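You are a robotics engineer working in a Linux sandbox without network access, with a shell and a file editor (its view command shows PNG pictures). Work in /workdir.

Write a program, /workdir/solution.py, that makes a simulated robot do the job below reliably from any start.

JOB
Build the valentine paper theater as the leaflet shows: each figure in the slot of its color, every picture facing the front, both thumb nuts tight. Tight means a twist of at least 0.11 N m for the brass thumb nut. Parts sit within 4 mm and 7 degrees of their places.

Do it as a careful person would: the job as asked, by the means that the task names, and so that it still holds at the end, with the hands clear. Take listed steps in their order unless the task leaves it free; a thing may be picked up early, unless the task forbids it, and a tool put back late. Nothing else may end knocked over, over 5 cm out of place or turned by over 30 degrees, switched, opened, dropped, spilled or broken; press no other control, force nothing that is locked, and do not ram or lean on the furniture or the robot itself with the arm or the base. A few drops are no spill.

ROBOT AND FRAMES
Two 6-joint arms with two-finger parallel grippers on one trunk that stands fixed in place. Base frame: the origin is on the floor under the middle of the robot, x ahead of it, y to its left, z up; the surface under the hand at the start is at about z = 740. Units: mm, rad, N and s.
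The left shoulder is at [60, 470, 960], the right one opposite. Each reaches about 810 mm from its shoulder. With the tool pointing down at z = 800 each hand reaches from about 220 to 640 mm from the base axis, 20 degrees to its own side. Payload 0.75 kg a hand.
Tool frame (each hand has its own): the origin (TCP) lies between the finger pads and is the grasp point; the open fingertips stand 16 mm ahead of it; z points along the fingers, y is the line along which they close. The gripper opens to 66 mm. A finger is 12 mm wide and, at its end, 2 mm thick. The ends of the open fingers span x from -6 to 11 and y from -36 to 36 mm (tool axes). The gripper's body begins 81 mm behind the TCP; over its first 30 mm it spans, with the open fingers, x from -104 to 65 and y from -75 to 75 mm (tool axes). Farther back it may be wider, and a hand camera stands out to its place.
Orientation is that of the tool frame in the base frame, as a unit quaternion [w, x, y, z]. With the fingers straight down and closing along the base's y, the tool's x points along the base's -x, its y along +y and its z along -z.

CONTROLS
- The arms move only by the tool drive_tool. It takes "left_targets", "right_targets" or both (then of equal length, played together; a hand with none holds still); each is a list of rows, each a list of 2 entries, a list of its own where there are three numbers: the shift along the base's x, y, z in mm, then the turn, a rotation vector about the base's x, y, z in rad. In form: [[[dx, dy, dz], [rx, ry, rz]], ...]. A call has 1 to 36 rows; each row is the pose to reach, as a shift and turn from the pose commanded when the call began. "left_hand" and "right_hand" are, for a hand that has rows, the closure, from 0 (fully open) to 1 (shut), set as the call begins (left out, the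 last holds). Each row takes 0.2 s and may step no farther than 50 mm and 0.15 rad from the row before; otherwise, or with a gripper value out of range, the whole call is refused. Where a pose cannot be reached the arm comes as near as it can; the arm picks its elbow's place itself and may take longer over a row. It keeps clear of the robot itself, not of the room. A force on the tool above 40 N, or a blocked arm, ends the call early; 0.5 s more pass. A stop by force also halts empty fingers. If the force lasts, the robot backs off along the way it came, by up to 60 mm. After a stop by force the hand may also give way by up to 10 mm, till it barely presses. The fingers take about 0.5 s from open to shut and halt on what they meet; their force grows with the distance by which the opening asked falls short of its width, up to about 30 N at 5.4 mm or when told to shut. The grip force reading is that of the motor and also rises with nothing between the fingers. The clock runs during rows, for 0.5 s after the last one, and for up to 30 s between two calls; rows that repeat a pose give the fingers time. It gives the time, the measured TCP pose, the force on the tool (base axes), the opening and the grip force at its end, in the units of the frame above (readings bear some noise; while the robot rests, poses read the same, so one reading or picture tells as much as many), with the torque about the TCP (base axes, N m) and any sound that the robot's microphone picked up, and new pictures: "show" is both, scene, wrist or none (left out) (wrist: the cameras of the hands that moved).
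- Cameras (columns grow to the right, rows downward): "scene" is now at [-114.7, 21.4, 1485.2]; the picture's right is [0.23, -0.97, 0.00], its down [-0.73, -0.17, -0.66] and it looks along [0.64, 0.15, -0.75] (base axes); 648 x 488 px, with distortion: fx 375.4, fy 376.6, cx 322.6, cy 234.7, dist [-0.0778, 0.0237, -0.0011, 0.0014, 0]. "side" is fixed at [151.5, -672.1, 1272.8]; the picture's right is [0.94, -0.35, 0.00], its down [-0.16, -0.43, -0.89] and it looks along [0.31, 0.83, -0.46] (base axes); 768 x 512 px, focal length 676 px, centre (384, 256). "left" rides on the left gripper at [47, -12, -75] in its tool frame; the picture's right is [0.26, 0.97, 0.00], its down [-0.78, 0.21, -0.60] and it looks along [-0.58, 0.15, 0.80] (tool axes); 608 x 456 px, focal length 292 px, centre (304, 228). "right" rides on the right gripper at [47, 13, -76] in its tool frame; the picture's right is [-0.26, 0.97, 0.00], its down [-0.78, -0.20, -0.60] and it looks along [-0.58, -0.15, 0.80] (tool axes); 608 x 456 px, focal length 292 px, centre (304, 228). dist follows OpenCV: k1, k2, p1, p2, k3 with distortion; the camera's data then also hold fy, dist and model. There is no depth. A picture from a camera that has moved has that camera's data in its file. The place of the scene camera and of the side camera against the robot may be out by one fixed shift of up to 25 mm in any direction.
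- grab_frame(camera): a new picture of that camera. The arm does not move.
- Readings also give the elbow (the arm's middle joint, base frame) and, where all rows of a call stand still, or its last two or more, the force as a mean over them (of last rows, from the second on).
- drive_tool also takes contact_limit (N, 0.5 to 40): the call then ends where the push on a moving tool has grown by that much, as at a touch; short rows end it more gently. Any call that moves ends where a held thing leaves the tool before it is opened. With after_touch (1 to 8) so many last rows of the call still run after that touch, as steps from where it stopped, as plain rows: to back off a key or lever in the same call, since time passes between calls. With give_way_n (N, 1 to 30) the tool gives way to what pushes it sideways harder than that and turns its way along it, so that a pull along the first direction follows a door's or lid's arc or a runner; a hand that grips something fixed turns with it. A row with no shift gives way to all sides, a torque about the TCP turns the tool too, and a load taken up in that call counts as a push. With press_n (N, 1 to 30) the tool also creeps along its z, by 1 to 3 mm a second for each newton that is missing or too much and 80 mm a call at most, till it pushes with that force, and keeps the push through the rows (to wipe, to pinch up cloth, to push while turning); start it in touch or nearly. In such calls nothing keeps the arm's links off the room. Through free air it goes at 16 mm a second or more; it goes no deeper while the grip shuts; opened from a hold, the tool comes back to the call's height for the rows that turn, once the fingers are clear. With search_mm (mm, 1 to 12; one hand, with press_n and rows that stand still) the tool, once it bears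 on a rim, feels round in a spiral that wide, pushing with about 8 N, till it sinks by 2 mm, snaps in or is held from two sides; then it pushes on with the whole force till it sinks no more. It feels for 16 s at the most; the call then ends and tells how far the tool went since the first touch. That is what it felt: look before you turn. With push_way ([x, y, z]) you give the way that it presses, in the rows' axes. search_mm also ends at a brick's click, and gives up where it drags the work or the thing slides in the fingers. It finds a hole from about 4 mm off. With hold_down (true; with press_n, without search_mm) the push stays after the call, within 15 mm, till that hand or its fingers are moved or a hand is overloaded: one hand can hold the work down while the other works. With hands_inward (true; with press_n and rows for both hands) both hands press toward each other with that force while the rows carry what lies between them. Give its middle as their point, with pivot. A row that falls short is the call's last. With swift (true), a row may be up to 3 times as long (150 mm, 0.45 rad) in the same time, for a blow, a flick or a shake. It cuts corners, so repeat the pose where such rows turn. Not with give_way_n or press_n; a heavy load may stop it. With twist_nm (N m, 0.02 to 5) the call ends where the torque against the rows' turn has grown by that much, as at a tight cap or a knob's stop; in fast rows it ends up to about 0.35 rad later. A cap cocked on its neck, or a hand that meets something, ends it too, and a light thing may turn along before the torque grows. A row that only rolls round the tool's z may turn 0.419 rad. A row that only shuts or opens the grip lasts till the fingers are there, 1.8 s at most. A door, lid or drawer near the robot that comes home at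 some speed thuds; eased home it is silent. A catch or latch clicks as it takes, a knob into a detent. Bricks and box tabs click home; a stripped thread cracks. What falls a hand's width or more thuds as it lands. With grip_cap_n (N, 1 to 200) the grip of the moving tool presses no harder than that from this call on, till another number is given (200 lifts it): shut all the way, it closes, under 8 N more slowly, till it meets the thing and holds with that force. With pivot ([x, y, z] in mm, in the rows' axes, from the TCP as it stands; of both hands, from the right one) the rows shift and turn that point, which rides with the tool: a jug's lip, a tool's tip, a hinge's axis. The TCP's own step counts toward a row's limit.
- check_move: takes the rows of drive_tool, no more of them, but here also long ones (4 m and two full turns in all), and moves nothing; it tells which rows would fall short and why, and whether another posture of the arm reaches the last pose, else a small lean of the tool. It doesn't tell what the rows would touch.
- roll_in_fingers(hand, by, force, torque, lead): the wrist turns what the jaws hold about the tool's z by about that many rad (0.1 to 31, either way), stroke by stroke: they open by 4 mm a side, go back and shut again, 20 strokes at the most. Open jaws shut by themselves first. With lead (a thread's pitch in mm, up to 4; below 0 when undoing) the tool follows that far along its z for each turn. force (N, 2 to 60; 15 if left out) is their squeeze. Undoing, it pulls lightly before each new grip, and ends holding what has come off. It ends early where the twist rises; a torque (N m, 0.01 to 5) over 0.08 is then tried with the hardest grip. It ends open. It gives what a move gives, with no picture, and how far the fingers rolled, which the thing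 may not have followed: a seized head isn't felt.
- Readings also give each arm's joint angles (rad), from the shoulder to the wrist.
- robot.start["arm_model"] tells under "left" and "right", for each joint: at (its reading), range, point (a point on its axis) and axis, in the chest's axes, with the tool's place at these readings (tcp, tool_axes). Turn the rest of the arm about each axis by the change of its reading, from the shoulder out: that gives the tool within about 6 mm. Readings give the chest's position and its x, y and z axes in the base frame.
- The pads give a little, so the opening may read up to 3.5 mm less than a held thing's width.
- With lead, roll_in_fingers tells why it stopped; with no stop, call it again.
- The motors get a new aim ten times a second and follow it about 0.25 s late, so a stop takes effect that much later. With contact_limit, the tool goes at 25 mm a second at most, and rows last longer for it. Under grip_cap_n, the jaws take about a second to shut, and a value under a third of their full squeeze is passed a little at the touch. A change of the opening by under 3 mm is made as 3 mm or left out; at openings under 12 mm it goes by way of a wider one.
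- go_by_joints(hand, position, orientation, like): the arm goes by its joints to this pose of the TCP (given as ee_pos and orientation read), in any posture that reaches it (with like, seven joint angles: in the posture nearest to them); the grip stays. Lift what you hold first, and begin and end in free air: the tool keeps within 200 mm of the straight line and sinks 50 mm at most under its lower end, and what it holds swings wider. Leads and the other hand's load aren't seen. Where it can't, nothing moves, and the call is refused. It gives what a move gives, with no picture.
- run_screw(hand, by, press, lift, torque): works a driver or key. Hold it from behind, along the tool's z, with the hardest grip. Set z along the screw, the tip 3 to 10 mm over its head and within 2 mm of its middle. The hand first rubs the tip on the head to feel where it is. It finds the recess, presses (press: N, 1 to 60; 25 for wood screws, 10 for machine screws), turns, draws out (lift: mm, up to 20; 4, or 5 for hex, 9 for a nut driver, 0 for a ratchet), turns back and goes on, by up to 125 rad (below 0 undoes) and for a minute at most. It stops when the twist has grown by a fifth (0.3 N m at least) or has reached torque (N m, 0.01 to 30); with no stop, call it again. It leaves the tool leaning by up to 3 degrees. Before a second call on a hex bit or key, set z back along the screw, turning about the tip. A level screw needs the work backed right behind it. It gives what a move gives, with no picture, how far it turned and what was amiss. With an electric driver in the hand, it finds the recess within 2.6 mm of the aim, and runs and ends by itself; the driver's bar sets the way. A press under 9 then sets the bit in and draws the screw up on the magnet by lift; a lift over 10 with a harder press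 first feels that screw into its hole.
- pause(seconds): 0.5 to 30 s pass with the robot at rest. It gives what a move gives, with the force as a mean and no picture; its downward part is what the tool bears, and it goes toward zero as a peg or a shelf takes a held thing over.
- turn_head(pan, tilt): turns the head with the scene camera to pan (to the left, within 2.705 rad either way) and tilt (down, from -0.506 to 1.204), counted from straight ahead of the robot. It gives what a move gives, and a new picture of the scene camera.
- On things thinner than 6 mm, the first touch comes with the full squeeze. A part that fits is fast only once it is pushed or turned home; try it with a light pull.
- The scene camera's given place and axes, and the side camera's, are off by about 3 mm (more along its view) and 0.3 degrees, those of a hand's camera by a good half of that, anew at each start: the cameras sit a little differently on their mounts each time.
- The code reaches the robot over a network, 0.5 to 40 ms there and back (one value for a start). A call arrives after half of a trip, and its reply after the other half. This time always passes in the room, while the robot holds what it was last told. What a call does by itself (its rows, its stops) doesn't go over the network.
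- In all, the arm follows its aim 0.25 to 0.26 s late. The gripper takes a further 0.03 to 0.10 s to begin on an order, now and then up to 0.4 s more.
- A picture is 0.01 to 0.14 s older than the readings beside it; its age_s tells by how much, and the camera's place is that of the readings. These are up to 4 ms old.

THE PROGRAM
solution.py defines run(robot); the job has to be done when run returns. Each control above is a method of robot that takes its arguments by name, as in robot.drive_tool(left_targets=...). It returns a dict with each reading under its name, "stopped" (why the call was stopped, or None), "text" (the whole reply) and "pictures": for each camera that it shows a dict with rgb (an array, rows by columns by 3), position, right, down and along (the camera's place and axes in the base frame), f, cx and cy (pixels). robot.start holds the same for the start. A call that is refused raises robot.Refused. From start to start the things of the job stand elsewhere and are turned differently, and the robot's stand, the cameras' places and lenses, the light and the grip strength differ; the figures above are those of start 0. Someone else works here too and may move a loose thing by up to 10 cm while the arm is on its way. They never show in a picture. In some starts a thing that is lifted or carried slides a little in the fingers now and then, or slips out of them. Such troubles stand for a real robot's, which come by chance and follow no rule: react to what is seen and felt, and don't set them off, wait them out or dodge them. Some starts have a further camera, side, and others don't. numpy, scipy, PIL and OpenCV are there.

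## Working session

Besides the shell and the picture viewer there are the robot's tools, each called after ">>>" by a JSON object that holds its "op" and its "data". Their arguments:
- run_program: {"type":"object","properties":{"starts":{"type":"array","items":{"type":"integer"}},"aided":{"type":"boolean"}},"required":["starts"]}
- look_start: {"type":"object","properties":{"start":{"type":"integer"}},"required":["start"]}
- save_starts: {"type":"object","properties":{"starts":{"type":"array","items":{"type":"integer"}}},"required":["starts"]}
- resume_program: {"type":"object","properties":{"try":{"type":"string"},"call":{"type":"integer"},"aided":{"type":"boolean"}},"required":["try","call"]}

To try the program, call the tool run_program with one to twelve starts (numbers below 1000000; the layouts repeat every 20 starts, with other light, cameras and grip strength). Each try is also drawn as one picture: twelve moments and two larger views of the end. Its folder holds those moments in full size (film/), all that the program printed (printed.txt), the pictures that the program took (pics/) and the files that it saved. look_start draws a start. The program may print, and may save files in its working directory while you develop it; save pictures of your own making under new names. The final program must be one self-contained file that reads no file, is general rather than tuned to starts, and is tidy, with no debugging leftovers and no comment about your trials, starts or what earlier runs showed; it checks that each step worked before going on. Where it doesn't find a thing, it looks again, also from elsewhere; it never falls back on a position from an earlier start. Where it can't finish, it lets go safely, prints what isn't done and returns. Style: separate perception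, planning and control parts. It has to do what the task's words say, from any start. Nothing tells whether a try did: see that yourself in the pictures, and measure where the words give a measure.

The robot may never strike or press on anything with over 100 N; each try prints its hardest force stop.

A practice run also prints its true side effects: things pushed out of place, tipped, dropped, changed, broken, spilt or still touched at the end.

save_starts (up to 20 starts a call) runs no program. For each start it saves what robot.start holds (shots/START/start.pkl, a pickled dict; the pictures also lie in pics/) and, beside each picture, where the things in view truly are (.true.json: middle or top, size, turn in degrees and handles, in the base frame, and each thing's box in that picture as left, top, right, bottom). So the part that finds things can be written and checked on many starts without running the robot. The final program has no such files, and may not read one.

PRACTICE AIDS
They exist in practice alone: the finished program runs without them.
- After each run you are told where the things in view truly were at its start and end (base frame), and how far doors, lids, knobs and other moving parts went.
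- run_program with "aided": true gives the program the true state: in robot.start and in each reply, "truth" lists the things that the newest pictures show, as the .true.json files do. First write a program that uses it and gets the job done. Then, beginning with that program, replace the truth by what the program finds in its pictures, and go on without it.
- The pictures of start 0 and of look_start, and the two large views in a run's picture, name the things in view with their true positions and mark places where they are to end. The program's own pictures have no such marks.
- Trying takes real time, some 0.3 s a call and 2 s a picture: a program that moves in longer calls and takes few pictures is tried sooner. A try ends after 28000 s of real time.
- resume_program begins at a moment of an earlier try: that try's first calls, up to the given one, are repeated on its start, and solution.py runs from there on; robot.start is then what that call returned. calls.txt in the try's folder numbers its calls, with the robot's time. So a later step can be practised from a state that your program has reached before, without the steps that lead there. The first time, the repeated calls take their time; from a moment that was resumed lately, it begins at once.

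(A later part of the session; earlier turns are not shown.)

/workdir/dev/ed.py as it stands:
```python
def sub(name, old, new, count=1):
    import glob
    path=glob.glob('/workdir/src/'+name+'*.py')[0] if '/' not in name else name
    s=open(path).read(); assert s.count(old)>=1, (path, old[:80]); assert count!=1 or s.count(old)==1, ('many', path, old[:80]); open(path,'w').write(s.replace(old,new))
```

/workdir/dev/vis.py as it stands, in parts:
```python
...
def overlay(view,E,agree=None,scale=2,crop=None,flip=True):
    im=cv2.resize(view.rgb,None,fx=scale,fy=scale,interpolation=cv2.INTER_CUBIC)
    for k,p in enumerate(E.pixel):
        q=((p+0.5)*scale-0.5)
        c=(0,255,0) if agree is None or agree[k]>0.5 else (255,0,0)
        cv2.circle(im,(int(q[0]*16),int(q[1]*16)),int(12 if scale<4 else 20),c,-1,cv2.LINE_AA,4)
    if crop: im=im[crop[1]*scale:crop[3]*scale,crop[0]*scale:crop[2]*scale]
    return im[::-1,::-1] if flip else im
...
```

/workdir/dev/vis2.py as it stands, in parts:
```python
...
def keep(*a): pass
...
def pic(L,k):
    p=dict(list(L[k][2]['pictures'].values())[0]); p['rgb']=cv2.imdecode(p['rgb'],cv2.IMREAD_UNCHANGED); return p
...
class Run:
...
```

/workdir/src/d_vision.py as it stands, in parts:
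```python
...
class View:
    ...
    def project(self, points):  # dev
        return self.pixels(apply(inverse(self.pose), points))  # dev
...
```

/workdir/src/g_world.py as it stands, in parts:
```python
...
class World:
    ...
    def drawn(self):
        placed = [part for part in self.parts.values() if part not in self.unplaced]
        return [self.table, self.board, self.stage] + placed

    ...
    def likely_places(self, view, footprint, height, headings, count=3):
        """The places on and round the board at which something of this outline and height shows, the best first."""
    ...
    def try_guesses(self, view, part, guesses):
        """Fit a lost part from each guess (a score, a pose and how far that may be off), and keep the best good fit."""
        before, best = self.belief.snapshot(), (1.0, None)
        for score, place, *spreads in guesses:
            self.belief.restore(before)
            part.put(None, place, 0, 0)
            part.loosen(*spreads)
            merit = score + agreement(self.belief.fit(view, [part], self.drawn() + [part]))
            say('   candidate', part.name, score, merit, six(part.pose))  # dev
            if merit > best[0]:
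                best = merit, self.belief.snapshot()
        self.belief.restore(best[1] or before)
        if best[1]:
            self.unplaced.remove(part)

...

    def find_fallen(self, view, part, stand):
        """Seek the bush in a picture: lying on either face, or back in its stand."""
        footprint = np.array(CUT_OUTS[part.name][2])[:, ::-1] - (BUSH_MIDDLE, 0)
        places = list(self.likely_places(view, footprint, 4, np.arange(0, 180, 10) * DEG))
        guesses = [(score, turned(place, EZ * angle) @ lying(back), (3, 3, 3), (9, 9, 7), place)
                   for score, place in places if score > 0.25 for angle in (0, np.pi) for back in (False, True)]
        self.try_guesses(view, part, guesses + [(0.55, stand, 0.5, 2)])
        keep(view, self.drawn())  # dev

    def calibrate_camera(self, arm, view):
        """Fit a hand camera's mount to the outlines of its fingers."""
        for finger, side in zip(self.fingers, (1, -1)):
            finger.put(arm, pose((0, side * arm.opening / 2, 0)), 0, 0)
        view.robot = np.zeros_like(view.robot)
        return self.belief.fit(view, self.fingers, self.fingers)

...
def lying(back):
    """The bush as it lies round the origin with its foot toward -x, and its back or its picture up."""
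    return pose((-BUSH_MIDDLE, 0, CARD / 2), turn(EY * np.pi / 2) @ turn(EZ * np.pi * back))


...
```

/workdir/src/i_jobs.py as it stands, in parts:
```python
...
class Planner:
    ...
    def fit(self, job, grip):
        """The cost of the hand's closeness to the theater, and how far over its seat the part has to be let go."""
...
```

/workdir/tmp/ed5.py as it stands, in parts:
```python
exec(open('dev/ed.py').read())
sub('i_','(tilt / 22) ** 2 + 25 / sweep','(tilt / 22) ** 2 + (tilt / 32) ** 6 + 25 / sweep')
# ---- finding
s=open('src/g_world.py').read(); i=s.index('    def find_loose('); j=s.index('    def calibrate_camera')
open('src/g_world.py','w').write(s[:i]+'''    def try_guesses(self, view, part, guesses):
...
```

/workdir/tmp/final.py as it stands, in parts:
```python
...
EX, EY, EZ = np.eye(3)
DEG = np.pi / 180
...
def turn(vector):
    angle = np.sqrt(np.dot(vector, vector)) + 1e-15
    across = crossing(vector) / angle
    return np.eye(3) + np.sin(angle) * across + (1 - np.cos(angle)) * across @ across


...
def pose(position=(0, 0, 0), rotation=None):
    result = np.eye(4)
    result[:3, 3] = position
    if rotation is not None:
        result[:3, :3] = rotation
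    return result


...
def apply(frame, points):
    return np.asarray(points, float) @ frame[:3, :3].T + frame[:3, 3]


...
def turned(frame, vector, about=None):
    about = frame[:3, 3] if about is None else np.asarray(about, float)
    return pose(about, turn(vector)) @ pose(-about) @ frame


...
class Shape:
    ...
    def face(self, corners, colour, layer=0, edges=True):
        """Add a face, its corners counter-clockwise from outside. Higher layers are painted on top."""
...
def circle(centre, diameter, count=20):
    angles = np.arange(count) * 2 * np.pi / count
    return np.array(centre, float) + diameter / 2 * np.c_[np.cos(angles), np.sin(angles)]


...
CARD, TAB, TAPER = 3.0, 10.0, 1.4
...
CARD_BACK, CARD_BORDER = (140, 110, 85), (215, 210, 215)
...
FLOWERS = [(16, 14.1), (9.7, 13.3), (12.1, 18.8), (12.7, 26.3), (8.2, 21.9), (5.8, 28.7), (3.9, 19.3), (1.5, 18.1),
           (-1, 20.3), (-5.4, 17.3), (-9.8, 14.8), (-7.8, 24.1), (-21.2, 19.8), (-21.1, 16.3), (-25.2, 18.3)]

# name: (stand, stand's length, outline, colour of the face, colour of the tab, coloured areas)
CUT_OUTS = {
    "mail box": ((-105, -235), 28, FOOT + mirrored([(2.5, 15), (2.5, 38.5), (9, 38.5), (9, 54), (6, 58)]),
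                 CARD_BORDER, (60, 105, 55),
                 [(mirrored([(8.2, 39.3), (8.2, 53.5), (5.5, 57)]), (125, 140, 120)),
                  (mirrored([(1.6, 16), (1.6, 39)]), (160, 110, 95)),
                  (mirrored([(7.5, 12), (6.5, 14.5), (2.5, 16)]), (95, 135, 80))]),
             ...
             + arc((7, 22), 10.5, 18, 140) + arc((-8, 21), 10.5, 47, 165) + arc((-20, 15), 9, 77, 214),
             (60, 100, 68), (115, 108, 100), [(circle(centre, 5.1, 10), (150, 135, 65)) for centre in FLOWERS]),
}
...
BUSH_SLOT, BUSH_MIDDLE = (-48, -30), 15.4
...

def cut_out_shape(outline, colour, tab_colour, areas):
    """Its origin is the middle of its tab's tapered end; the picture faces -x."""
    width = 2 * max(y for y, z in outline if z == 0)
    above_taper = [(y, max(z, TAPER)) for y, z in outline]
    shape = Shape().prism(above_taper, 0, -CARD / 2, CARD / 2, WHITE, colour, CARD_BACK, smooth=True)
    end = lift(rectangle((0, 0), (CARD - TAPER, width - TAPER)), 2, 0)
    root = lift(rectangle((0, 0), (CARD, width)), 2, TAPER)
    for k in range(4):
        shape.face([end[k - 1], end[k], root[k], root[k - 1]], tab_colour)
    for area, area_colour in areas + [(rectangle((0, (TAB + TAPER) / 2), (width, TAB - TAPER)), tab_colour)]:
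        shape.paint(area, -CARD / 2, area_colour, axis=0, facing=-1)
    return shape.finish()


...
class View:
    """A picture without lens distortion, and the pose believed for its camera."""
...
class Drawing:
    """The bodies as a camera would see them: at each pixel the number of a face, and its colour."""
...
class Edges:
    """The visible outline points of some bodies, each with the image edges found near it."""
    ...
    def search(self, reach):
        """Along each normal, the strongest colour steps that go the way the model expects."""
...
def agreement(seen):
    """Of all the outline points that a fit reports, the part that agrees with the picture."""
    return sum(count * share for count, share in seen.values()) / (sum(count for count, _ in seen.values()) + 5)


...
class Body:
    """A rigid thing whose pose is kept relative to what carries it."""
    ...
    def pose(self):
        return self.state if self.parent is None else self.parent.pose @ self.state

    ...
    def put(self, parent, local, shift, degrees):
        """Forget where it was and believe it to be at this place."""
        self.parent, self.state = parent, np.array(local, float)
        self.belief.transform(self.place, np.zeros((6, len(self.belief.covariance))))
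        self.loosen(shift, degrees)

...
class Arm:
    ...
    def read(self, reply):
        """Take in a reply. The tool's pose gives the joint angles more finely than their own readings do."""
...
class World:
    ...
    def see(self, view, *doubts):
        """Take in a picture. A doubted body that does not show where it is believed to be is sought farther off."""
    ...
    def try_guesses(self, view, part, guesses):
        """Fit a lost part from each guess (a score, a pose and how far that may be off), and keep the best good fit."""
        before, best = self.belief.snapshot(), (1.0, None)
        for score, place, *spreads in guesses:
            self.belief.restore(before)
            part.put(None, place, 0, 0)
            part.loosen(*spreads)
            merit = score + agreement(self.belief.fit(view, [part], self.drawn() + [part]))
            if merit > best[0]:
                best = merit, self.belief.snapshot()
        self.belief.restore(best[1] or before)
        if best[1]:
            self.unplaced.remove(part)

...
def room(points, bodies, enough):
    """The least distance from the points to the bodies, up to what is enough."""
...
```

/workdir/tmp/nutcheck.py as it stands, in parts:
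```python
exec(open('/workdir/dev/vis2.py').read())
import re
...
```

View /workdir/tmp/o.png

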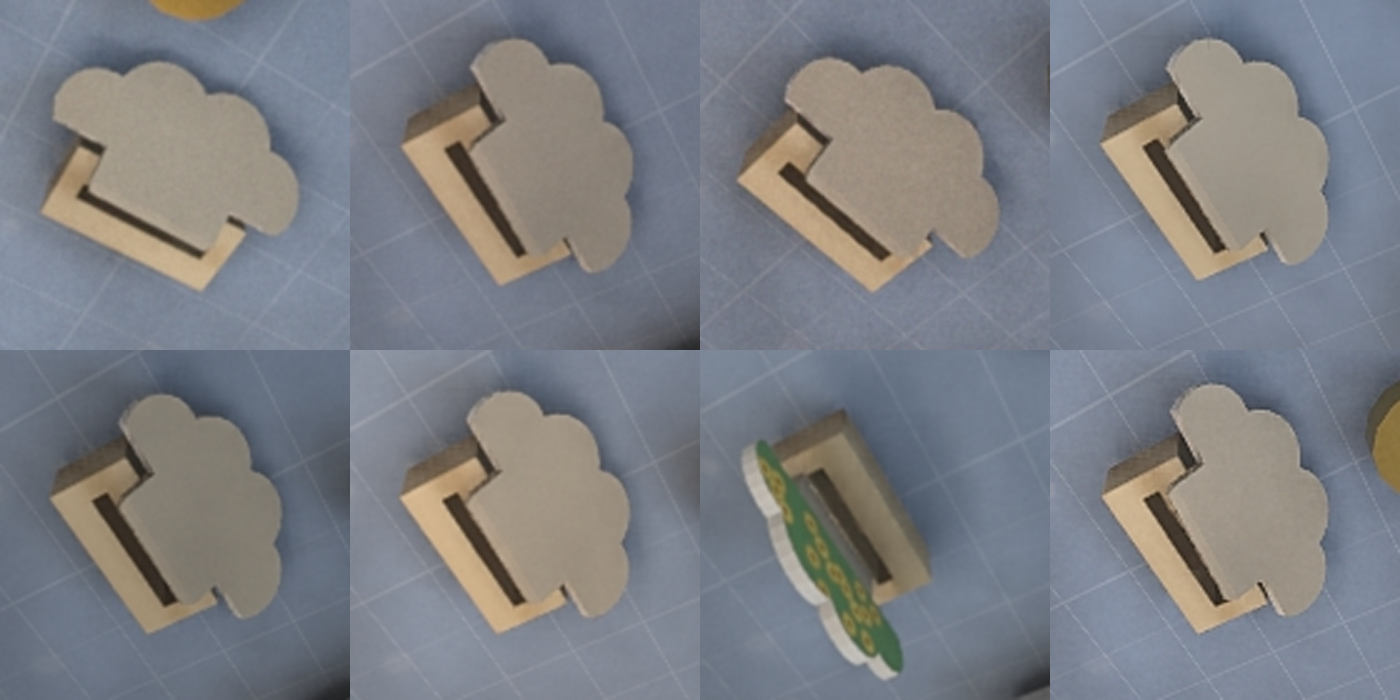

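```bash
cd /workdir && cat src/e_belief.py src/a_math.py; sed -n 1,60p dev/rec.py
```

```text
# ============================================================================
# Perception: one Kalman filter over the poses of all things and the arms' errors
# ============================================================================

class Belief:
    MODEL_ERROR = np.array([0.12, 0.12, 0.12, 0.0015, 0.0015, 0.0015])

    def __init__(self):
        self.members = []
        self.covariance = np.zeros((0, 0))

    def join(self, member, spread):
        size = len(self.covariance)
        self.members.append(member)
        self.covariance = np.pad(self.covariance, (0, len(spread)))
        self.covariance[size:, size:] = np.diag(np.square(spread))
        return slice(size, size + len(spread))

    def transform(self, place, rows):
        """Replace the errors at `place` by these combinations of all errors."""
        self.covariance[place] = rows @ self.covariance
        self.covariance[:, place] = self.covariance @ rows.T

    def snapshot(self):
        return self.covariance.copy(), [member.state.copy() for member in self.members]

    def restore(self, snapshot):
        self.covariance = snapshot[0].copy()
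        for member, state in zip(self.members, snapshot[1]):
            member.state = state.copy()

    def fit(self, view, bodies, drawn):
        """Correct the belief by the outlines of `bodies` in a picture that shows `drawn`.

        Returns for each body the number of its outline points in view and the part of them that agree.
        """
        variance, axes = np.linalg.eigh(self.covariance)
        root = axes[:, variance > 1e-12] * np.sqrt(variance[variance > 1e-12])
        count = root.shape[1]
        applied, reach, rounds = np.zeros(count), None, 0
        while reach is None or reach > 3 or rounds < 2:
            view.pose = view.camera.pose
            edges = Edges(view, Drawing(view, drawn), bodies)
            if len(edges.pixel) < 8:
                return {body: (0, 0.0) for body in bodies}
            moves, camera = edges.slopes(), view.camera.motions()
            slopes = np.zeros((len(moves), count + 6 * len(bodies)))
            for k, body in enumerate(bodies):
                own = edges.body == k
                slopes[own, :count] = moves[own] @ ((body.motions() - camera) @ root)
                slopes[own, count + 6 * k:count + 6 * k + 6] = moves[own] @ adjoint(body.pose) * self.MODEL_ERROR
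            if reach is None:
                reach = np.clip(3 * np.percentile(np.linalg.norm(slopes, axis=1), 90), 3, 70)
            else:
                reach = max(3, reach / 3.5)
            edges.search(reach)
            values, information, agrees = edges.solve(slopes, np.r_[-applied, np.zeros(6 * len(bodies))], reach,
                                                      guess=rounds == 0 and reach > 4)
            change = root @ values[:count]
            for member in self.members:
                member.correct(change[member.place])
            applied += values[:count]
            rounds += 1
        view.pose = view.camera.pose
        self.covariance = root @ np.linalg.inv(information)[:count, :count] @ root.T
        self.last = edges, agrees, applied  # dev
        counts, sums = (np.bincount(edges.body, weights, len(bodies)) for weights in (None, agrees))
        return dict(zip(bodies, zip(counts, sums / np.maximum(counts, 1))))


def agreement(seen):
    """Of all the outline points that a fit reports, the part that agrees with the picture."""
    return sum(count * share for count, share in seen.values()) / (sum(count for count, _ in seen.values()) + 5)


def six_spreads(shift, degrees):
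    return np.r_[np.broadcast_to(shift, 3), np.broadcast_to(degrees, 3) * DEG]


class Body:
    """A rigid thing whose pose is kept relative to what carries it."""

    def __init__(self, belief, name, shape, local, parent=None, shift=0.0, degrees=0.0):
        self.belief, self.name, self.shape, self.parent = belief, name, shape, parent
        self.state = np.array(local, float)
        self.place = belief.join(self, six_spreads(shift, degrees))

    @property
    def pose(self):
        return self.state if self.parent is None else self.parent.pose @ self.state

    def motions(self):
        """Its motion in the world for each unit of each error in the belief."""
        result = np.zeros((6, len(self.belief.covariance))) if self.parent is None else self.parent.motions()
        result[:, self.place] += adjoint(self.pose)
        return result

    def correct(self, change):
        self.state = self.state @ step(change)

    def put(self, parent, local, shift, degrees):
        """Forget where it was and believe it to be at this place."""
        self.parent, self.state = parent, np.array(local, float)
        self.belief.transform(self.place, np.zeros((6, len(self.belief.covariance))))
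        self.loosen(shift, degrees)

    def rename(self, like):
        """Take one of its turns that look the same for its pose."""
        self.belief.transform(self.place, adjoint(inverse(like)) @ np.eye(len(self.belief.covariance))[self.place])
        self.state = self.state @ like

    def rides_on(self, other):
        return self is other or isinstance(self.parent, Body) and self.parent.rides_on(other)

    def loosen(self, shift, degrees, frame=None):
        """It may have moved by about this much along and about the axes of `frame`, or its own."""
        root = (np.eye(6) if frame is None else adjoint(inverse(self.pose) @ frame)) * six_spreads(shift, degrees)
        self.belief.covariance[self.place, self.place] += root @ root.T


from collections import namedtuple
from contextlib import suppress
from itertools import islice, product

import cv2
import numpy as np
from scipy.sparse.csgraph import dijkstra
from scipy.spatial import cKDTree
from scipy.spatial.transform import Rotation


# ============================================================================
# Poses: 4 x 4 matrices, lengths in mm
# ============================================================================

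EX, EY, EZ = np.eye(3)
DEG = np.pi / 180


def crossing(vector):
    x, y, z = vector
    return np.array([[0.0, -z, y], [z, 0.0, -x], [-y, x, 0.0]])


def turn(vector):
    angle = np.sqrt(np.dot(vector, vector)) + 1e-15
    across = crossing(vector) / angle
    return np.eye(3) + np.sin(angle) * across + (1 - np.cos(angle)) * across @ across


def turn_vector(matrix):
    return Rotation.from_matrix(matrix[:3, :3]).as_rotvec()


def pose(position=(0, 0, 0), rotation=None):
    result = np.eye(4)
    result[:3, 3] = position
    if rotation is not None:
        result[:3, :3] = rotation
    return result


def inverse(frame):
    return pose(-frame[:3, :3].T @ frame[:3, 3], frame[:3, :3].T)


def apply(frame, points):
    return np.asarray(points, float) @ frame[:3, :3].T + frame[:3, 3]


def step(six):
    """The pose for a shift (first three) and a rotation vector (last three)."""
    return pose(six[:3], turn(six[3:]))


def as_six(frame):
    return np.r_[frame[:3, 3], turn_vector(frame)]


def adjoint(frame):
    """Takes a small step given in `frame` to the same motion given outside it."""
    rotation = frame[:3, :3]
    return np.block([[rotation, crossing(frame[:3, 3]) @ rotation], [np.zeros((3, 3)), rotation]])


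def shifted(frame, shift):
    return pose(shift) @ frame


def turned(frame, vector, about=None):
    about = frame[:3, 3] if about is None else np.asarray(about, float)
    return pose(about, turn(vector)) @ pose(-about) @ frame


def between(start, end, part):
    return pose(start[:3, 3] + part * (end[:3, 3] - start[:3, 3]),
                turn(part * turn_vector(end @ inverse(start))) @ start[:3, :3])


def apart(one, other):
    """The distance and the angle between two poses."""
    return np.linalg.norm(one[:3, 3] - other[:3, 3]), np.linalg.norm(turn_vector(inverse(one) @ other))


def distance(one, other, radius=100):
    """About how far a point this far out moves from one pose to the other."""
    return np.dot(apart(one, other), (1, radius))


def along(way, spacing=12):
    """Poses spaced evenly along the straight lines between these."""
    return way[:1] + [between(start, end, part) for start, end in zip(way, way[1:])
                      for part in np.linspace(0, 1, int(distance(start, end) / spacing) + 2)[1:]]


def unit(vector):
    return np.asarray(vector, float) / (np.linalg.norm(vector, axis=-1, keepdims=True) + 1e-12)


def heading(frame):
    return np.arctan2(frame[1, 0], frame[0, 0])




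import pickle, time, sys
np.set_printoptions(precision=2, suppress=True, linewidth=220)
class Rec:
    def __init__(s, robot):
        s.robot = robot; s.start = robot.start; s.Refused = robot.Refused; s.count = 0; s.file = open('log.stream', 'wb'); s.add('start', {}, robot.start)
    def add(s, name, kw, r):
        r = dict(r); r['wall'] = time.time(); s.time = r.get("time", s.__dict__.get("time", 0))
        if r.get('pictures'):
            r['pictures'] = {k: {**p, 'rgb': cv2.imencode('.png', np.ascontiguousarray(p['rgb']))[1]} for k, p in r['pictures'].items()}
        pickle.dump((name, kw, r), s.file); s.file.flush(); s.count += 1
        odd = [l for l in r.get('text', '').split('\n') if l and not l.startswith(('left', 'right', 'time', 'chest', 'head', 'taken'))]
        if odd and name != 'start': say('TEXT', odd)
    def __getattr__(s, name):
        f = getattr(s.robot, name)
        def call(**kw):
            r = f(**kw); s.add(name, kw, r); return r
        return call
OUT = open('out.txt', 'w'); KEPT = open('views.stream', 'wb')
def say(*a):
    print(REC.count - 1, *[round(float(x), 2) if isinstance(x, (float, np.floating)) else x for x in a], file=OUT, flush=True)
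def six(p):
    d = as_six(p); return np.r_[d[:3], d[3:] / DEG].round(1)
def keep(view, drawn):
    pickle.dump((REC.count - 1, dict(pose=view.pose, bodies={b.name: b.pose for b in drawn})), KEPT); KEPT.flush()
plain_run = run
def run(robot):
    global REC
    REC = Rec.__new__(Rec); REC.__init__(robot); t = time.process_time(); w = time.time()
    try: globals().get('experiment', plain_run)(REC)
    except Exception:
        import traceback; traceback.print_exc(); traceback.print_exc(file=OUT); OUT.flush()
    finally: say('END cpu', time.process_time() - t, 'sim', REC.time, 'wall', time.time() - w)
```

```bash
cd /workdir && cat > tmp/e1.py <<'EOF'
exec(open('dev/ed.py').read())
s=open('src/g_world.py').read()
a=s.index('    def find_fallen('); b=s.index('    def calibrate_camera')
s=s[:a]+'''    def find_fallen(self, view, part, stand):
        """Seek the bush in a picture: upright in or on its stand, or lying or leaning on either face."""
        guesses = [(0.55, stand, 0.5, 2)] + [(0.55, stand @ pose((x, 0, TAB)), (2, 3, 0.5), 3) for x in (-5, 5)]
        footprint = np.array(CUT_OUTS[part.name][2])[:, ::-1] - (BUSH_MIDDLE, 0)
        for score, place in list(self.likely_places(view, footprint, 6, np.arange(0, 180, 10) * DEG, 2)):
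            for angle, slope, back in product((0, np.pi), (0, 30 * DEG, -30 * DEG), (False, True)):
                frame = turned(place, EZ * angle) @ pose(EZ * 17 * abs(slope), turn(EY * slope))
                guesses.append((min(score, 0.55), frame @ lying(back), (3.5, 3, 2), (7, 7, 7), frame))
        self.try_guesses(view, part, [guess for guess in guesses if guess[0] > 0.25])
        keep(view, self.drawn())  # dev

'''+s[b:]
open('src/g_world.py','w').write(s)
EOF
python3 tmp/e1.py
cat > dev/fallen.py <<'EOF'
exec(open('/workdir/dev/vis2.py').read())
cases=eval(sys.argv[1]); tiles=[]
for run,k0,n in cases:
    R=Run(run); w=R.w
    for k in [k for k in sorted(R.K) if k>k0][:n]:
        P=R.K[k]['bodies']; w.unplaced=set(w.parts.values())
        for name,p in P.items():
            if name!='bush': R.B[name].put(None,p,0,0); w.unplaced.discard(R.B[name])
        cam=Body(w.belief,'cam',None,R.K[k]['pose'],None,0.2,0.05); v=View(pic(R.L,k),cam); part=w.parts['bush']
        C=[]; say=lambda *a: C.append(a) if 'candidate' in a[0] else None; t0=time.time()
        w.find_fallen(v,part,pose((-70,-155,752))); C.sort(key=lambda c:-c[3])
        T=[x for x in R.L[k][2].get('truth',[]) if 'bush' in x['name']]; b=[x for x in R.L[0][2]['truth'] if 'stage' in x['name'] or 'board' in x['name']]
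        b=np.array(b[0]['centre'][:2])-((41,0) if 'stage' in b[0]['name'] else (0,0))
        print(run,k,list(R.L[k][2]['pictures'])[0],'found' if part not in w.unplaced else 'no',apply(part.pose,EZ*16.2).round(),round(np.arccos(part.pose[2,2])/DEG),round(part.pose[2,0],2),'|',[(np.array(x['centre'])-(*b,0),x['tilt']) for x in T],[round(c[3],2) for c in C[:4]],round(time.time()-t0,1))
EOF
export OMP_NUM_THREADS=1; python3 dev/fallen.py "[(f'027_start{s}',k,1) for s,k in ((300,52),(302,54),(305,50),(307,49),(308,30),(309,49),(310,50),(304,50),(301,30),(303,31))]+[('027_start300',60,5),('027_start305',73,2),('027_start307',72,2),('027_start304',73,1)]" | cut -c1-200
```

```text
027_start300 56 scene no [ -70. -155.  768.] 0 0.0 | [(array([ -88., -156.,  758.]), 124)] [np.float64(0.85), np.float64(0.82), np.float64(0.8), np.float64(0.8)] 1.4
027_start302 58 scene no [ -70. -155.  768.] 0 0.0 | [(array([ -87., -155.,  759.]), 125)] [np.float64(0.76), np.float64(0.7), np.float64(0.7), np.float64(0.66)] 1.1
027_start305 54 scene no [ -70. -155.  768.] 0 0.0 | [(array([ -88., -154.,  758.]), 123)] [np.float64(0.98), np.float64(0.96), np.float64(0.91), np.float64(0.9)] 1.7
027_start307 53 scene found [-150. -164.  758.] 124 0.83 | [(array([ -87., -156.,  759.]), 125)] [np.float64(1.05), np.float64(0.95), np.float64(0.94), np.float64(0.94)] 1.4
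027_start308 34 scene no [ -70. -155.  768.] 0 0.0 | [(array([ -88., -155.,  758.]), 124)] [np.float64(0.84), np.float64(0.74), np.float64(0.73), np.float64(0.7)] 1.2
027_start309 53 scene no [ -70. -155.  768.] 0 0.0 | [(array([ -87., -156.,  758.]), 124)] [np.float64(0.81), np.float64(0.8), np.float64(0.79), np.float64(0.79)] 1.1
027_start310 54 scene found [ -70. -157.  778.] 3 -0.06 | [(array([ -67., -158.,  778.]), 0)] [np.float64(1.06), np.float64(1.03), np.float64(0.89), np.float64(0.89)] 1.1
027_start304 54 scene no [ -70. -155.  768.] 0 0.0 | [(array([ -87., -157.,  758.]), 124)] [np.float64(0.97), np.float64(0.97), np.float64(0.93), np.float64(0.92)] 1.1
027_start301 34 scene found [ -70. -155.  768.] 0 0.01 | [(array([ -70., -156.,  768.]), 0)] [np.float64(1.0), np.float64(0.97), np.float64(0.91), np.float64(0.88)] 1.4
027_start303 35 scene found [ -70. -155.  768.] 1 0.01 | [(array([ -70., -156.,  768.]), 0)] [np.float64(1.01), np.float64(1.0), np.float64(0.86), np.float64(0.86)] 1.6
027_start300 63 scene no [ -70. -155.  768.] 0 0.0 | [(array([ -88., -156.,  758.]), 124)] [np.float64(0.92), np.float64(0.85), np.float64(0.83), np.float64(0.79)] 1.3
027_start300 65 left no [ -70. -155.  768.] 0 0.0 | [(array([ -88., -156.,  758.]), 124)] [np.float64(0.92), np.float64(0.89), np.float64(0.86), np.float64(0.83)] 1.9
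027_start300 67 left no [ -70. -155.  768.] 0 0.0 | [(array([ -88., -156.,  758.]), 124)] [np.float64(0.66), np.float64(0.66), np.float64(0.65), np.float64(0.63)] 1.6
027_start300 70 right no [ -70. -155.  768.] 0 0.0 | [(array([ -88., -156.,  758.]), 124)] [np.float64(0.97), np.float64(0.84), np.float64(0.83), np.float64(0.81)] 1.6
027_start300 72 right no [ -70. -155.  768.] 0 0.0 | [(array([ -88., -156.,  758.]), 124)] [np.float64(0.84), np.float64(0.82), np.float64(0.79), np.float64(0.75)] 2.2
027_start305 78 right no [ -70. -155.  768.] 0 0.0 | [(array([ -89., -156.,  758.]), 121)] [np.float64(0.81), np.float64(0.81), np.float64(0.77), np.float64(0.76)] 2.0
027_start305 80 scene found [ -88. -158.  757.] 120 0.86 | [(array([ -89., -156.,  758.]), 121)] [np.float64(1.01), np.float64(0.81), np.float64(0.8), np.float64(0.78)] 1.3
027_start307 77 right no [ -70. -155.  768.] 0 0.0 | [(array([ -90., -156.,  757.]), 120)] [np.float64(0.91), np.float64(0.88), np.float64(0.86), np.float64(0.8)] 2.7
027_start307 80 right no [ -70. -155.  768.] 0 0.0 | [(array([ -90., -156.,  757.]), 120)] [np.float64(0.87), np.float64(0.81), np.float64(0.78), np.float64(0.78)] 2.4
027_start304 78 right no [ -70. -155.  768.] 0 0.0 | [(array([ -91., -159.,  757.]), 118)] [np.float64(0.86), np.float64(0.82), np.float64(0.8), np.float64(0.76)] 1.9
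```

```bash
cd /workdir && cat src/d_vision.py | sed -n 60,216p; grep -n "def overlay" -A14 dev/vis.py
```

```text
def clip_near(corners, near=8.0):
    kept = []
    for a, b in zip(corners, np.roll(corners, -1, 0)):
        if a[2] >= near:
            kept.append(a)
        if (a[2] >= near) != (b[2] >= near):
            kept.append(a + (b - a) * (near - a[2]) / (b[2] - a[2]))
    return np.array(kept)


class Drawing:
    """The bodies as a camera would see them: at each pixel the number of a face, and its colour."""

    def __init__(self, view, bodies):
        size = np.array([view.width, view.height])
        self.nearness = np.zeros((view.height, view.width), np.float32)
        self.face = np.zeros((view.height, view.width), np.int32)
        self.first = {}
        colours = [np.array([[130.0, 118.0, 110.0]])]
        to_camera = inverse(view.pose)
        for body in bodies:
            shape, frame = body.shape, to_camera @ body.pose
            self.first[body] = first = sum(len(c) for c in colours)
            upward = shape.normals @ body.pose[2, :3]
            colours.append(shape.colours * (0.68 + 0.32 * upward[:, None]))
            corners, normals = apply(frame, shape.corners), shape.normals @ frame[:3, :3].T
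            offsets = (normals * corners[shape.starts[:-1]]).sum(1)
            for k in np.flatnonzero(offsets < -1e-3):
                own = corners[shape.starts[k]:shape.starts[k + 1]]
                if own[:, 2].min() < 8:
                    own = clip_near(own)
                    if len(own) < 3:
                        continue
                outline = view.pixels(own)
                low = np.clip(np.floor(outline.min(0)), 0, size).astype(int)
                high = np.clip(np.ceil(outline.max(0)) + 1, 0, size).astype(int)
                if (high <= low).any():
                    continue
                mask = np.zeros((high - low)[::-1], np.uint8)
                cv2.fillPoly(mask, [np.rint((outline - low) * 16).astype(np.int32)], 1, shift=4)
                plane = normals[k] / offsets[k]
                across, down = ((np.arange(low[i], high[i], dtype=np.float32) - view.centre[i]) / view.f
                                for i in (0, 1))
                near = np.minimum(plane[0] * across + (plane[1] * down + plane[2])[:, None], 1 / own[:, 2].min())
                near *= 1 + 0.002 * shape.faces[k][3]
                window = np.s_[low[1]:high[1], low[0]:high[0]]
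                front = (mask > 0) & (near > self.nearness[window])
                self.nearness[window][front] = near[front]
                self.face[window][front] = first + k
        self.colours = np.concatenate(colours)
        for body in bodies:
            if body.shape.shiny:
                self.take_colours(view, body)

    def take_colours(self, view, body):
        """Brass may look dark olive or nearly white, so its faces take the picture's colour unless that is blue."""
        own = (self.face >= self.first[body]) & (self.face < self.first[body] + len(body.shape.faces)) & ~view.robot
        faces, rgb = self.face[own], view.rgb[own]
        for face in np.flatnonzero(np.bincount(faces) > 5):
            colour = np.median(rgb[faces == face], 0)
            if colour[1] > colour[2]:
                self.colours[face] = colour


class Edges:
    """The visible outline points of some bodies, each with the image edges found near it."""

    CANDIDATES = 4

    def __init__(self, view, drawing, bodies, spacing=3.0):
        self.view = view
        found = [self.visible(drawing, body, spacing) for body in bodies]
        self.body = np.concatenate([np.full(len(f[0]), k) for k, f in enumerate(found)])
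        self.index, self.point, self.pixel, self.normal, self.contrast = (np.concatenate(part) for part in zip(*found))
        self.offset, self.strength = np.zeros((2, len(self.pixel), self.CANDIDATES))

    def visible(self, drawing, body, spacing):
        view, samples = self.view, body.shape.samples
        frame = inverse(view.pose) @ body.pose
        points = apply(frame, samples[:, :3])
        pixel = view.pixels(points)
        index = np.flatnonzero((points[:, 2] > 15) & view.inside(pixel, 4))
        samples, points, pixel = samples[index], points[index], pixel[index]
        inward, tangent = (view.pixels(points + 0.1 * samples[:, k:k + 3] @ frame[:3, :3].T) - pixel for k in (3, 6))
        normal = unit(np.c_[-tangent[:, 1], tangent[:, 0]])
        normal *= -np.sign((normal * inward).sum(1, keepdims=True))
        inner, outer = pixel - 1.3 * normal, pixel + 1.6 * normal
        own, other = look_up(drawing.face, inner), look_up(drawing.face, outer)
        contrast = (drawing.colours[other] - drawing.colours[own]) @ OPPONENT.T
        keep = ((own == drawing.first[body] + samples[:, 9]) & (np.linalg.norm(contrast, axis=1) > 14)
                & (look_up(drawing.nearness, outer) * points[:, 2] < 1.06) & ~look_up(view.robot, pixel))
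        keep = np.flatnonzero(keep)
        cells = np.floor(pixel[keep] / spacing).astype(int) @ [1, 4096]
        keep = keep[np.unique(cells, return_index=True)[1]]
        return index[keep], apply(body.pose, samples[keep, :3]), pixel[keep], normal[keep], contrast[keep]

    def search(self, reach):
        """Along each normal, the strongest colour steps that go the way the model expects."""
        along = np.arange(-np.ceil(reach) - 2, reach + 2.6, 0.5)
        line = self.pixel[:, None] + along[None, :, None] * self.normal[:, None]
        sideways = np.c_[-self.normal[:, 1], self.normal[:, 0]][:, None]
        profile = sum(interpolate(self.view.channels, line + s * sideways) for s in (-1, 0, 1)) / 3
        slope = (profile[:, 2:] - profile[:, :-2])
        size = np.linalg.norm(self.contrast, axis=1)[:, None]
        response = np.einsum("nsc,nc->ns", slope, self.contrast) / size
        match = np.clip(response / (np.linalg.norm(slope, axis=2) + 1e-6), 0, 1)
        usable = self.view.inside(line[:, 1:-1]) & ~look_up(self.view.robot, line[:, 1:-1])
        before, here, after = response[:, :-2], response[:, 1:-1], response[:, 2:]
        peak = (here > before) & (here >= after) & (here > 2.0) & usable[:, 1:-1]
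        strength = np.where(peak, np.clip(here / (0.17 * size + 2), 0, 1) ** 2 * match[:, 1:-1] ** 3, 0)
        offset = along[2:-2] + 0.25 * (before - after) / np.minimum(before - 2 * here + after, -1e-6)
        best = np.argsort(-strength, 1)[:, :self.CANDIDATES]
        self.strength = np.take_along_axis(strength, best, 1)
        self.offset = np.where(self.strength > 0, np.take_along_axis(offset, best, 1), 0)

    def slopes(self):
        """For each point, the pixels that it moves along its normal for each unit of a small motion in the world."""
        points = apply(inverse(self.view.pose), self.point)
        depth = points[:, 2:]
        gradient = np.c_[self.normal, -(self.normal * points[:, :2]).sum(1, keepdims=True) / depth]
        gradient = (gradient * self.view.f / depth) @ self.view.pose[:3, :3].T
        return np.c_[gradient, np.cross(self.point, gradient)]

    def best_guess(self, slopes, reach, count=3000):
        """Of many random values of the unknowns, the one that brings the most points onto image edges."""
        rng = np.random.default_rng(0)
        some = rng.permutation(len(slopes))[:300]
        _, size, ways = np.linalg.svd(slopes[some], full_matrices=False)
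        ways = ways[size > 0.5 * np.sqrt(len(some))]
        effect = (slopes[some] @ ways.T).astype(np.float32)
        offset, strength = self.offset[some].astype(np.float32), self.strength[some].astype(np.float32)
        values = np.zeros(len(ways))
        for shrink in (1.1, 0.4, 0.15):
            width = max(1.5, reach * shrink / 6)
            scatter = shrink * rng.normal(size=(count, len(ways))) * (np.arange(count) > 0)[:, None]
            trials = (values + scatter).astype(np.float32)
            moved = trials @ effect.T
            score = np.zeros_like(moved)
            for k in range(self.CANDIDATES):
                np.maximum(score, strength[:, k] / (1 + ((offset[:, k] - moved) / width) ** 2), out=score)
            values = trials[np.argmax(score.sum(1) - 0.3 * (trials ** 2).sum(1))]
        return values @ ways, width

    def solve(self, slopes, centre, reach, guess):
        """The likeliest unknowns (a priori normal about `centre`), their information and each point's agreement."""
        values, width = self.best_guess(slopes, reach) if guess else (np.zeros(len(centre)), max(reach / 3, 0.8))
        for width in np.r_[np.geomspace(width, 0.7, 6), 0.7, 0.7]:
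            miss = self.offset - (slopes @ values)[:, None]
            share = self.strength * np.exp(-0.5 * (miss / width) ** 2)
            share /= share.sum(1, keepdims=True) + 0.08
            weight = share / (1.4 * width) ** 2
            information = slopes.T @ (slopes * weight.sum(1, keepdims=True)) + np.eye(len(values))
            values = values + np.linalg.solve(information, slopes.T @ (weight * miss).sum(1) + centre - values)
        return values, information, share.sum(1)


10:def overlay(view,E,agree=None,scale=2,crop=None,flip=True):
11-    im=cv2.resize(view.rgb,None,fx=scale,fy=scale,interpolation=cv2.INTER_CUBIC)
12-    for k,p in enumerate(E.pixel):
13-        q=((p+0.5)*scale-0.5)
14-        c=(0,255,0) if agree is None or agree[k]>0.5 else (255,0,0)
15-        cv2.circle(im,(int(q[0]*16),int(q[1]*16)),int(12 if scale<4 else 20),c,-1,cv2.LINE_AA,4)
16-    if crop: im=im[crop[1]*scale:crop[3]*scale,crop[0]*scale:crop[2]*scale]
17-    return im[::-1,::-1] if flip else im
18-def rectify(view,origin,u,v,nu,nv,res):
19-    a,b=np.meshgrid((np.arange(int(nu*res))+0.5)/res,(np.arange(int(nv*res))+0.5)/res)
20-    P=np.array(origin,float)+a[...,None]*np.array(u,float)+b[...,None]*np.array(v,float)
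21-    px=view.project(P.reshape(-1,3)).reshape(a.shape+(2,)).astype(np.float32)
22-    im=cv2.remap(view.rgb,px[...,0],px[...,1],cv2.INTER_CUBIC)
23-    ok=cv2.remap((~view.robot).astype(np.uint8),px[...,0],px[...,1],cv2.INTER_NEAREST)
24-    return im,ok>0
```

```bash
cd /workdir && cat > tmp/e1.py <<'EOF'
exec(open('dev/ed.py').read())
sub('c_','def cut_out_shape(outline, colour, tab_colour, areas):','def cut_out_shape(outline, colour, tab_colour, areas, back=CARD_BACK):')
sub('c_','WHITE, colour, CARD_BACK, smooth=True)\n    end','WHITE, colour, back, smooth=True)\n    end')
sub('c_','''[(circle(centre, 5.1, 10), (150, 135, 65)) for centre in FLOWERS]),''','''[(circle(centre, 5.1, 10), (150, 135, 65)) for centre in FLOWERS],
             (165, 155, 142)),''')
sub('c_','colour of the tab, coloured areas)','colour of the tab, coloured areas, colour of the back)')
EOF
python3 tmp/e1.py; sed -i "s/\[round(c\[3\],2) for c in C\[:4\]\]/np.round([c[3] for c in C[:4]],2)/; s/for k in \[k for k in sorted(R.K) if k>k0\]\[:n\]/for k in [k for k in sorted(R.K) if k>=k0][:n]/" dev/fallen.py
export OMP_NUM_THREADS=1; python3 dev/fallen.py "[(f'027_start{s}',k,1) for s,k in ((300,60),(302,61),(305,57),(307,56),(308,37),(309,56),(310,57),(304,57),(301,37),(303,38))]+[('027_start300',61,5),('027_start305',73,2),('027_start307',72,2),('027_start304',73,1)]" | cut -c10-200
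```

```text
300 60 right found [ -83. -155.  751.] 94 0.95 | [(array([ -88., -156.,  758.]), 124)] [1.18 1.15 0.9  0.88] 2.8
302 61 right found [ -87. -156.  761.] 122 0.85 | [(array([ -87., -155.,  759.]), 125)] [1.14 1.09 0.97 0.88] 2.7
305 57 right found [ -84. -152.  750.] 102 0.92 | [(array([ -88., -154.,  758.]), 123)] [1.17 1.07 0.9  0.86] 2.7
307 56 right found [ -85. -153.  750.] 108 0.93 | [(array([ -87., -156.,  759.]), 125)] [1.13 1.12 0.96 0.94] 2.9
308 37 right found [ -88. -156.  761.] 122 0.85 | [(array([ -88., -155.,  758.]), 124)] [1.14 0.92 0.91 0.9 ] 2.9
309 56 right found [ -87. -157.  762.] 120 0.86 | [(array([ -87., -156.,  758.]), 124)] [1.12 0.95 0.92 0.92] 3.2
310 57 right found [ -72. -160.  777.] 2 -0.01 | [(array([ -67., -158.,  778.]), 0)] [1.29 1.29 1.26 0.92] 3.1
304 57 right found [ -87. -157.  761.] 121 0.86 | [(array([ -87., -157.,  758.]), 124)] [1.18 0.93 0.92 0.87] 3.2
301 37 right found [ -70. -155.  768.] 1 -0.01 | [(array([ -70., -156.,  768.]), 0)] [1.36 1.21 1.11 0.86] 3.3
303 38 right found [ -70. -155.  768.] 1 -0.01 | [(array([ -70., -156.,  768.]), 0)] [1.32 1.2  1.1  0.67] 3.3
300 63 scene found [ -84. -156.  750.] 95 1.0 | [(array([ -88., -156.,  758.]), 124)] [1.17 1.16 1.13 1.06] 2.1
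300 65 left found [ -84. -164.  751.] 107 0.95 | [(array([ -88., -156.,  758.]), 124)] [1.18 1.12 1.   0.97] 2.7
300 67 left no [ -84. -164.  751.] 107 0.95 | [(array([ -88., -156.,  758.]), 124)] [0.74 0.72 0.66 0.66] 2.7
300 70 right found [ -86. -154.  759.] 107 0.95 | [(array([ -88., -156.,  758.]), 124)] [1.25 1.22 1.18 1.06] 2.6
300 72 right found [ -84. -154.  750.] 103 0.91 | [(array([ -88., -156.,  758.]), 124)] [1.23 1.14 0.94 0.93] 3.6
305 78 right found [ -89. -158.  762.] 118 0.89 | [(array([ -89., -156.,  758.]), 121)] [1.16 1.13 0.92 0.9 ] 3.2
305 80 scene found [ -86. -158.  749.] 88 1.0 | [(array([ -89., -156.,  758.]), 121)] [1.11 1.1  1.09 1.07] 2.1
307 77 right found [ -92. -157.  761.] 121 0.85 | [(array([ -90., -156.,  757.]), 120)] [1.12 1.11 0.94 0.92] 3.5
307 80 right found [ -90. -156.  756.] 106 0.96 | [(array([ -90., -156.,  757.]), 120)] [1.18 1.13 1.06 0.79] 3.2
304 78 right found [ -88. -155.  751.] 109 0.92 | [(array([ -91., -159.,  757.]), 118)] [1.09 0.89 0.89 0.88] 3.1
```

```bash
cd /workdir && cat >> dev/fallen.py <<'EOF'
        if len(sys.argv)>2:
            v.pose=cam.pose; E=Edges(v,Drawing(v,w.drawn()),[part,w.board]); E.search(3); ag=(E.strength*np.exp(-0.5*(E.offset/0.8)**2)).sum(1)*3
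            c=np.clip(v.project(apply(part.pose,EZ*16)).astype(int),60,[v.width-60,v.height-60]); tiles.append(overlay(v,E,ag,4,(c[0]-60,c[1]-60,c[0]+60,c[1]+60),flip=False))
if tiles: cv2.imwrite('tmp/o.png',np.hstack(tiles)[:,:,::-1])
EOF
export OMP_NUM_THREADS=1; python3 dev/fallen.py "[(f'027_start{s}',k,1) for s,k in ((300,60),(302,61),(310,57))]" 1 | cut -c10-200
```

```text
300 60 right found [ -83. -155.  751.] 94 0.95 | [(array([ -88., -156.,  758.]), 124)] [1.18 1.15 0.9  0.88] 2.8
302 61 right found [ -87. -156.  761.] 122 0.85 | [(array([ -87., -155.,  759.]), 125)] [1.14 1.09 0.97 0.88] 2.4
310 57 right found [ -72. -160.  777.] 2 -0.01 | [(array([ -67., -158.,  778.]), 0)] [1.29 1.29 1.26 0.92] 2.3
```

View /workdir/tmp/o.png

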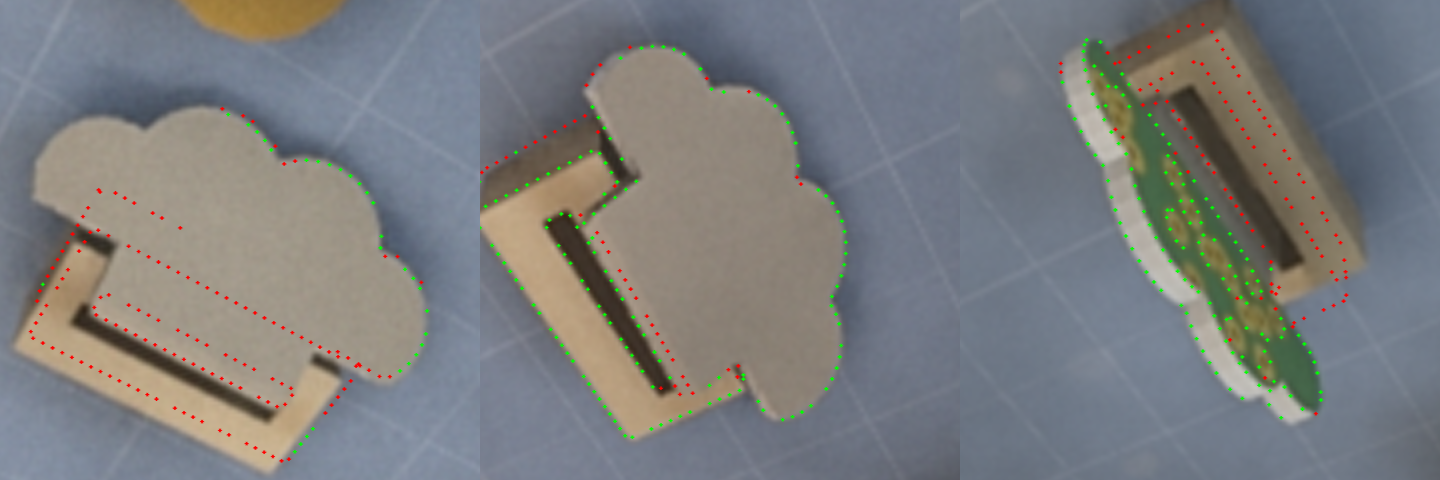

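```bash
cd /workdir && cat > tmp/e1.py <<'EOF'
exec(open('dev/ed.py').read())
sub('g_','''            merit = score + agreement(self.belief.fit(view, [part], self.drawn() + [part]))
''','''            merit = score + agreement(self.belief.fit(view, [part], self.drawn() + [part]))
            if part.pose[2, 2] < 0.9:
                merit += room(apply(part.pose, part.shape.samples[:, :3]), [self.board, self.stage], -1.5) / 15 + 0.1
''')
sub('g_','''        guesses = [(0.55, stand, 0.5, 2)] + [''','''        self.see(view)
        guesses = [(0.55, stand, 0.5, 2)] + [''')
EOF
python3 tmp/e1.py; sed -i "s/None,0.2,0.05); v=View/None,3,0.5); v=View/" dev/fallen.py; export OMP_NUM_THREADS=1; python3 dev/fallen.py "[(f'027_start{s}',k,1) for s,k in ((300,60),(302,61),(305,57),(307,56),(308,37),(309,56),(310,57),(304,57),(301,37),(303,38))]+[('027_start300',61,5),('027_start305',73,2),('027_start307',72,2),('027_start304',73,1)]" | cut -c10-200
```

```text
300 60 right found [ -88. -156.  761.] 118 0.88 | [(array([ -88., -156.,  758.]), 124)] [1.19 0.9  0.86 0.8 ] 2.6
302 61 right found [ -87. -157.  761.] 123 0.84 | [(array([ -87., -155.,  759.]), 125)] [1.17 0.92 0.74 0.72] 2.6
305 57 right found [ -88. -154.  761.] 118 0.88 | [(array([ -88., -154.,  758.]), 123)] [1.15 0.9  0.83 0.75] 2.6
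307 56 right found [ -88. -158.  764.] 119 0.88 | [(array([ -87., -156.,  759.]), 125)] [1.17 0.95 0.78 0.73] 2.8
308 37 right found [ -88. -157.  761.] 122 0.85 | [(array([ -88., -155.,  758.]), 124)] [1.15 0.9  0.77 0.74] 2.5
309 56 right found [ -88. -158.  764.] 118 0.88 | [(array([ -87., -156.,  758.]), 124)] [1.17 0.92 0.79 0.74] 2.6
310 57 right found [ -67. -158.  778.] 1 -0.02 | [(array([ -67., -158.,  778.]), 0)] [1.39 1.37 0.74 0.72] 2.6
304 57 right found [ -88. -158.  761.] 120 0.86 | [(array([ -87., -157.,  758.]), 124)] [1.17 0.93 0.76 0.75] 2.7
301 37 right found [ -70. -155.  768.] 1 -0.01 | [(array([ -70., -156.,  768.]), 0)] [1.35 1.15 1.03 0.72] 3.0
303 38 right found [ -70. -156.  768.] 1 -0.01 | [(array([ -70., -156.,  768.]), 0)] [1.31 1.2  1.1  0.66] 3.1
300 63 scene found [ -87. -156.  757.] 120 0.87 | [(array([ -88., -156.,  758.]), 124)] [1.12 1.   0.97 0.94] 2.1
300 65 left found [ -87. -155.  760.] 122 0.84 | [(array([ -88., -156.,  758.]), 124)] [1.18 0.99 0.9  0.85] 2.2
300 67 left no [ -87. -155.  760.] 122 0.84 | [(array([ -88., -156.,  758.]), 124)] [0.55 0.55 0.55 0.54] 2.1
300 70 right found [ -87. -156.  760.] 108 0.95 | [(array([ -88., -156.,  758.]), 124)] [1.24 1.07 0.92 0.83] 1.9
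300 72 right found [ -88. -157.  762.] 120 0.86 | [(array([ -88., -156.,  758.]), 124)] [1.2  0.95 0.84 0.78] 2.6
305 78 right found [ -89. -159.  762.] 117 0.89 | [(array([ -89., -156.,  758.]), 121)] [1.17 0.9  0.78 0.76] 2.1
305 80 scene found [ -88. -157.  757.] 121 0.86 | [(array([ -89., -156.,  758.]), 121)] [1.1  1.05 0.94 0.92] 1.5
307 77 right found [ -92. -156.  761.] 120 0.86 | [(array([ -90., -156.,  757.]), 120)] [1.13 1.11 0.9  0.82] 2.8
307 80 right found [ -91. -156.  759.] 117 0.89 | [(array([ -90., -156.,  757.]), 120)] [1.14 1.08 1.01 0.79] 2.4
304 78 right no [ -70. -155.  768.] 0 0.0 | [(array([ -91., -159.,  757.]), 118)] [0.92 0.88 0.76 0.73] 2.1
```

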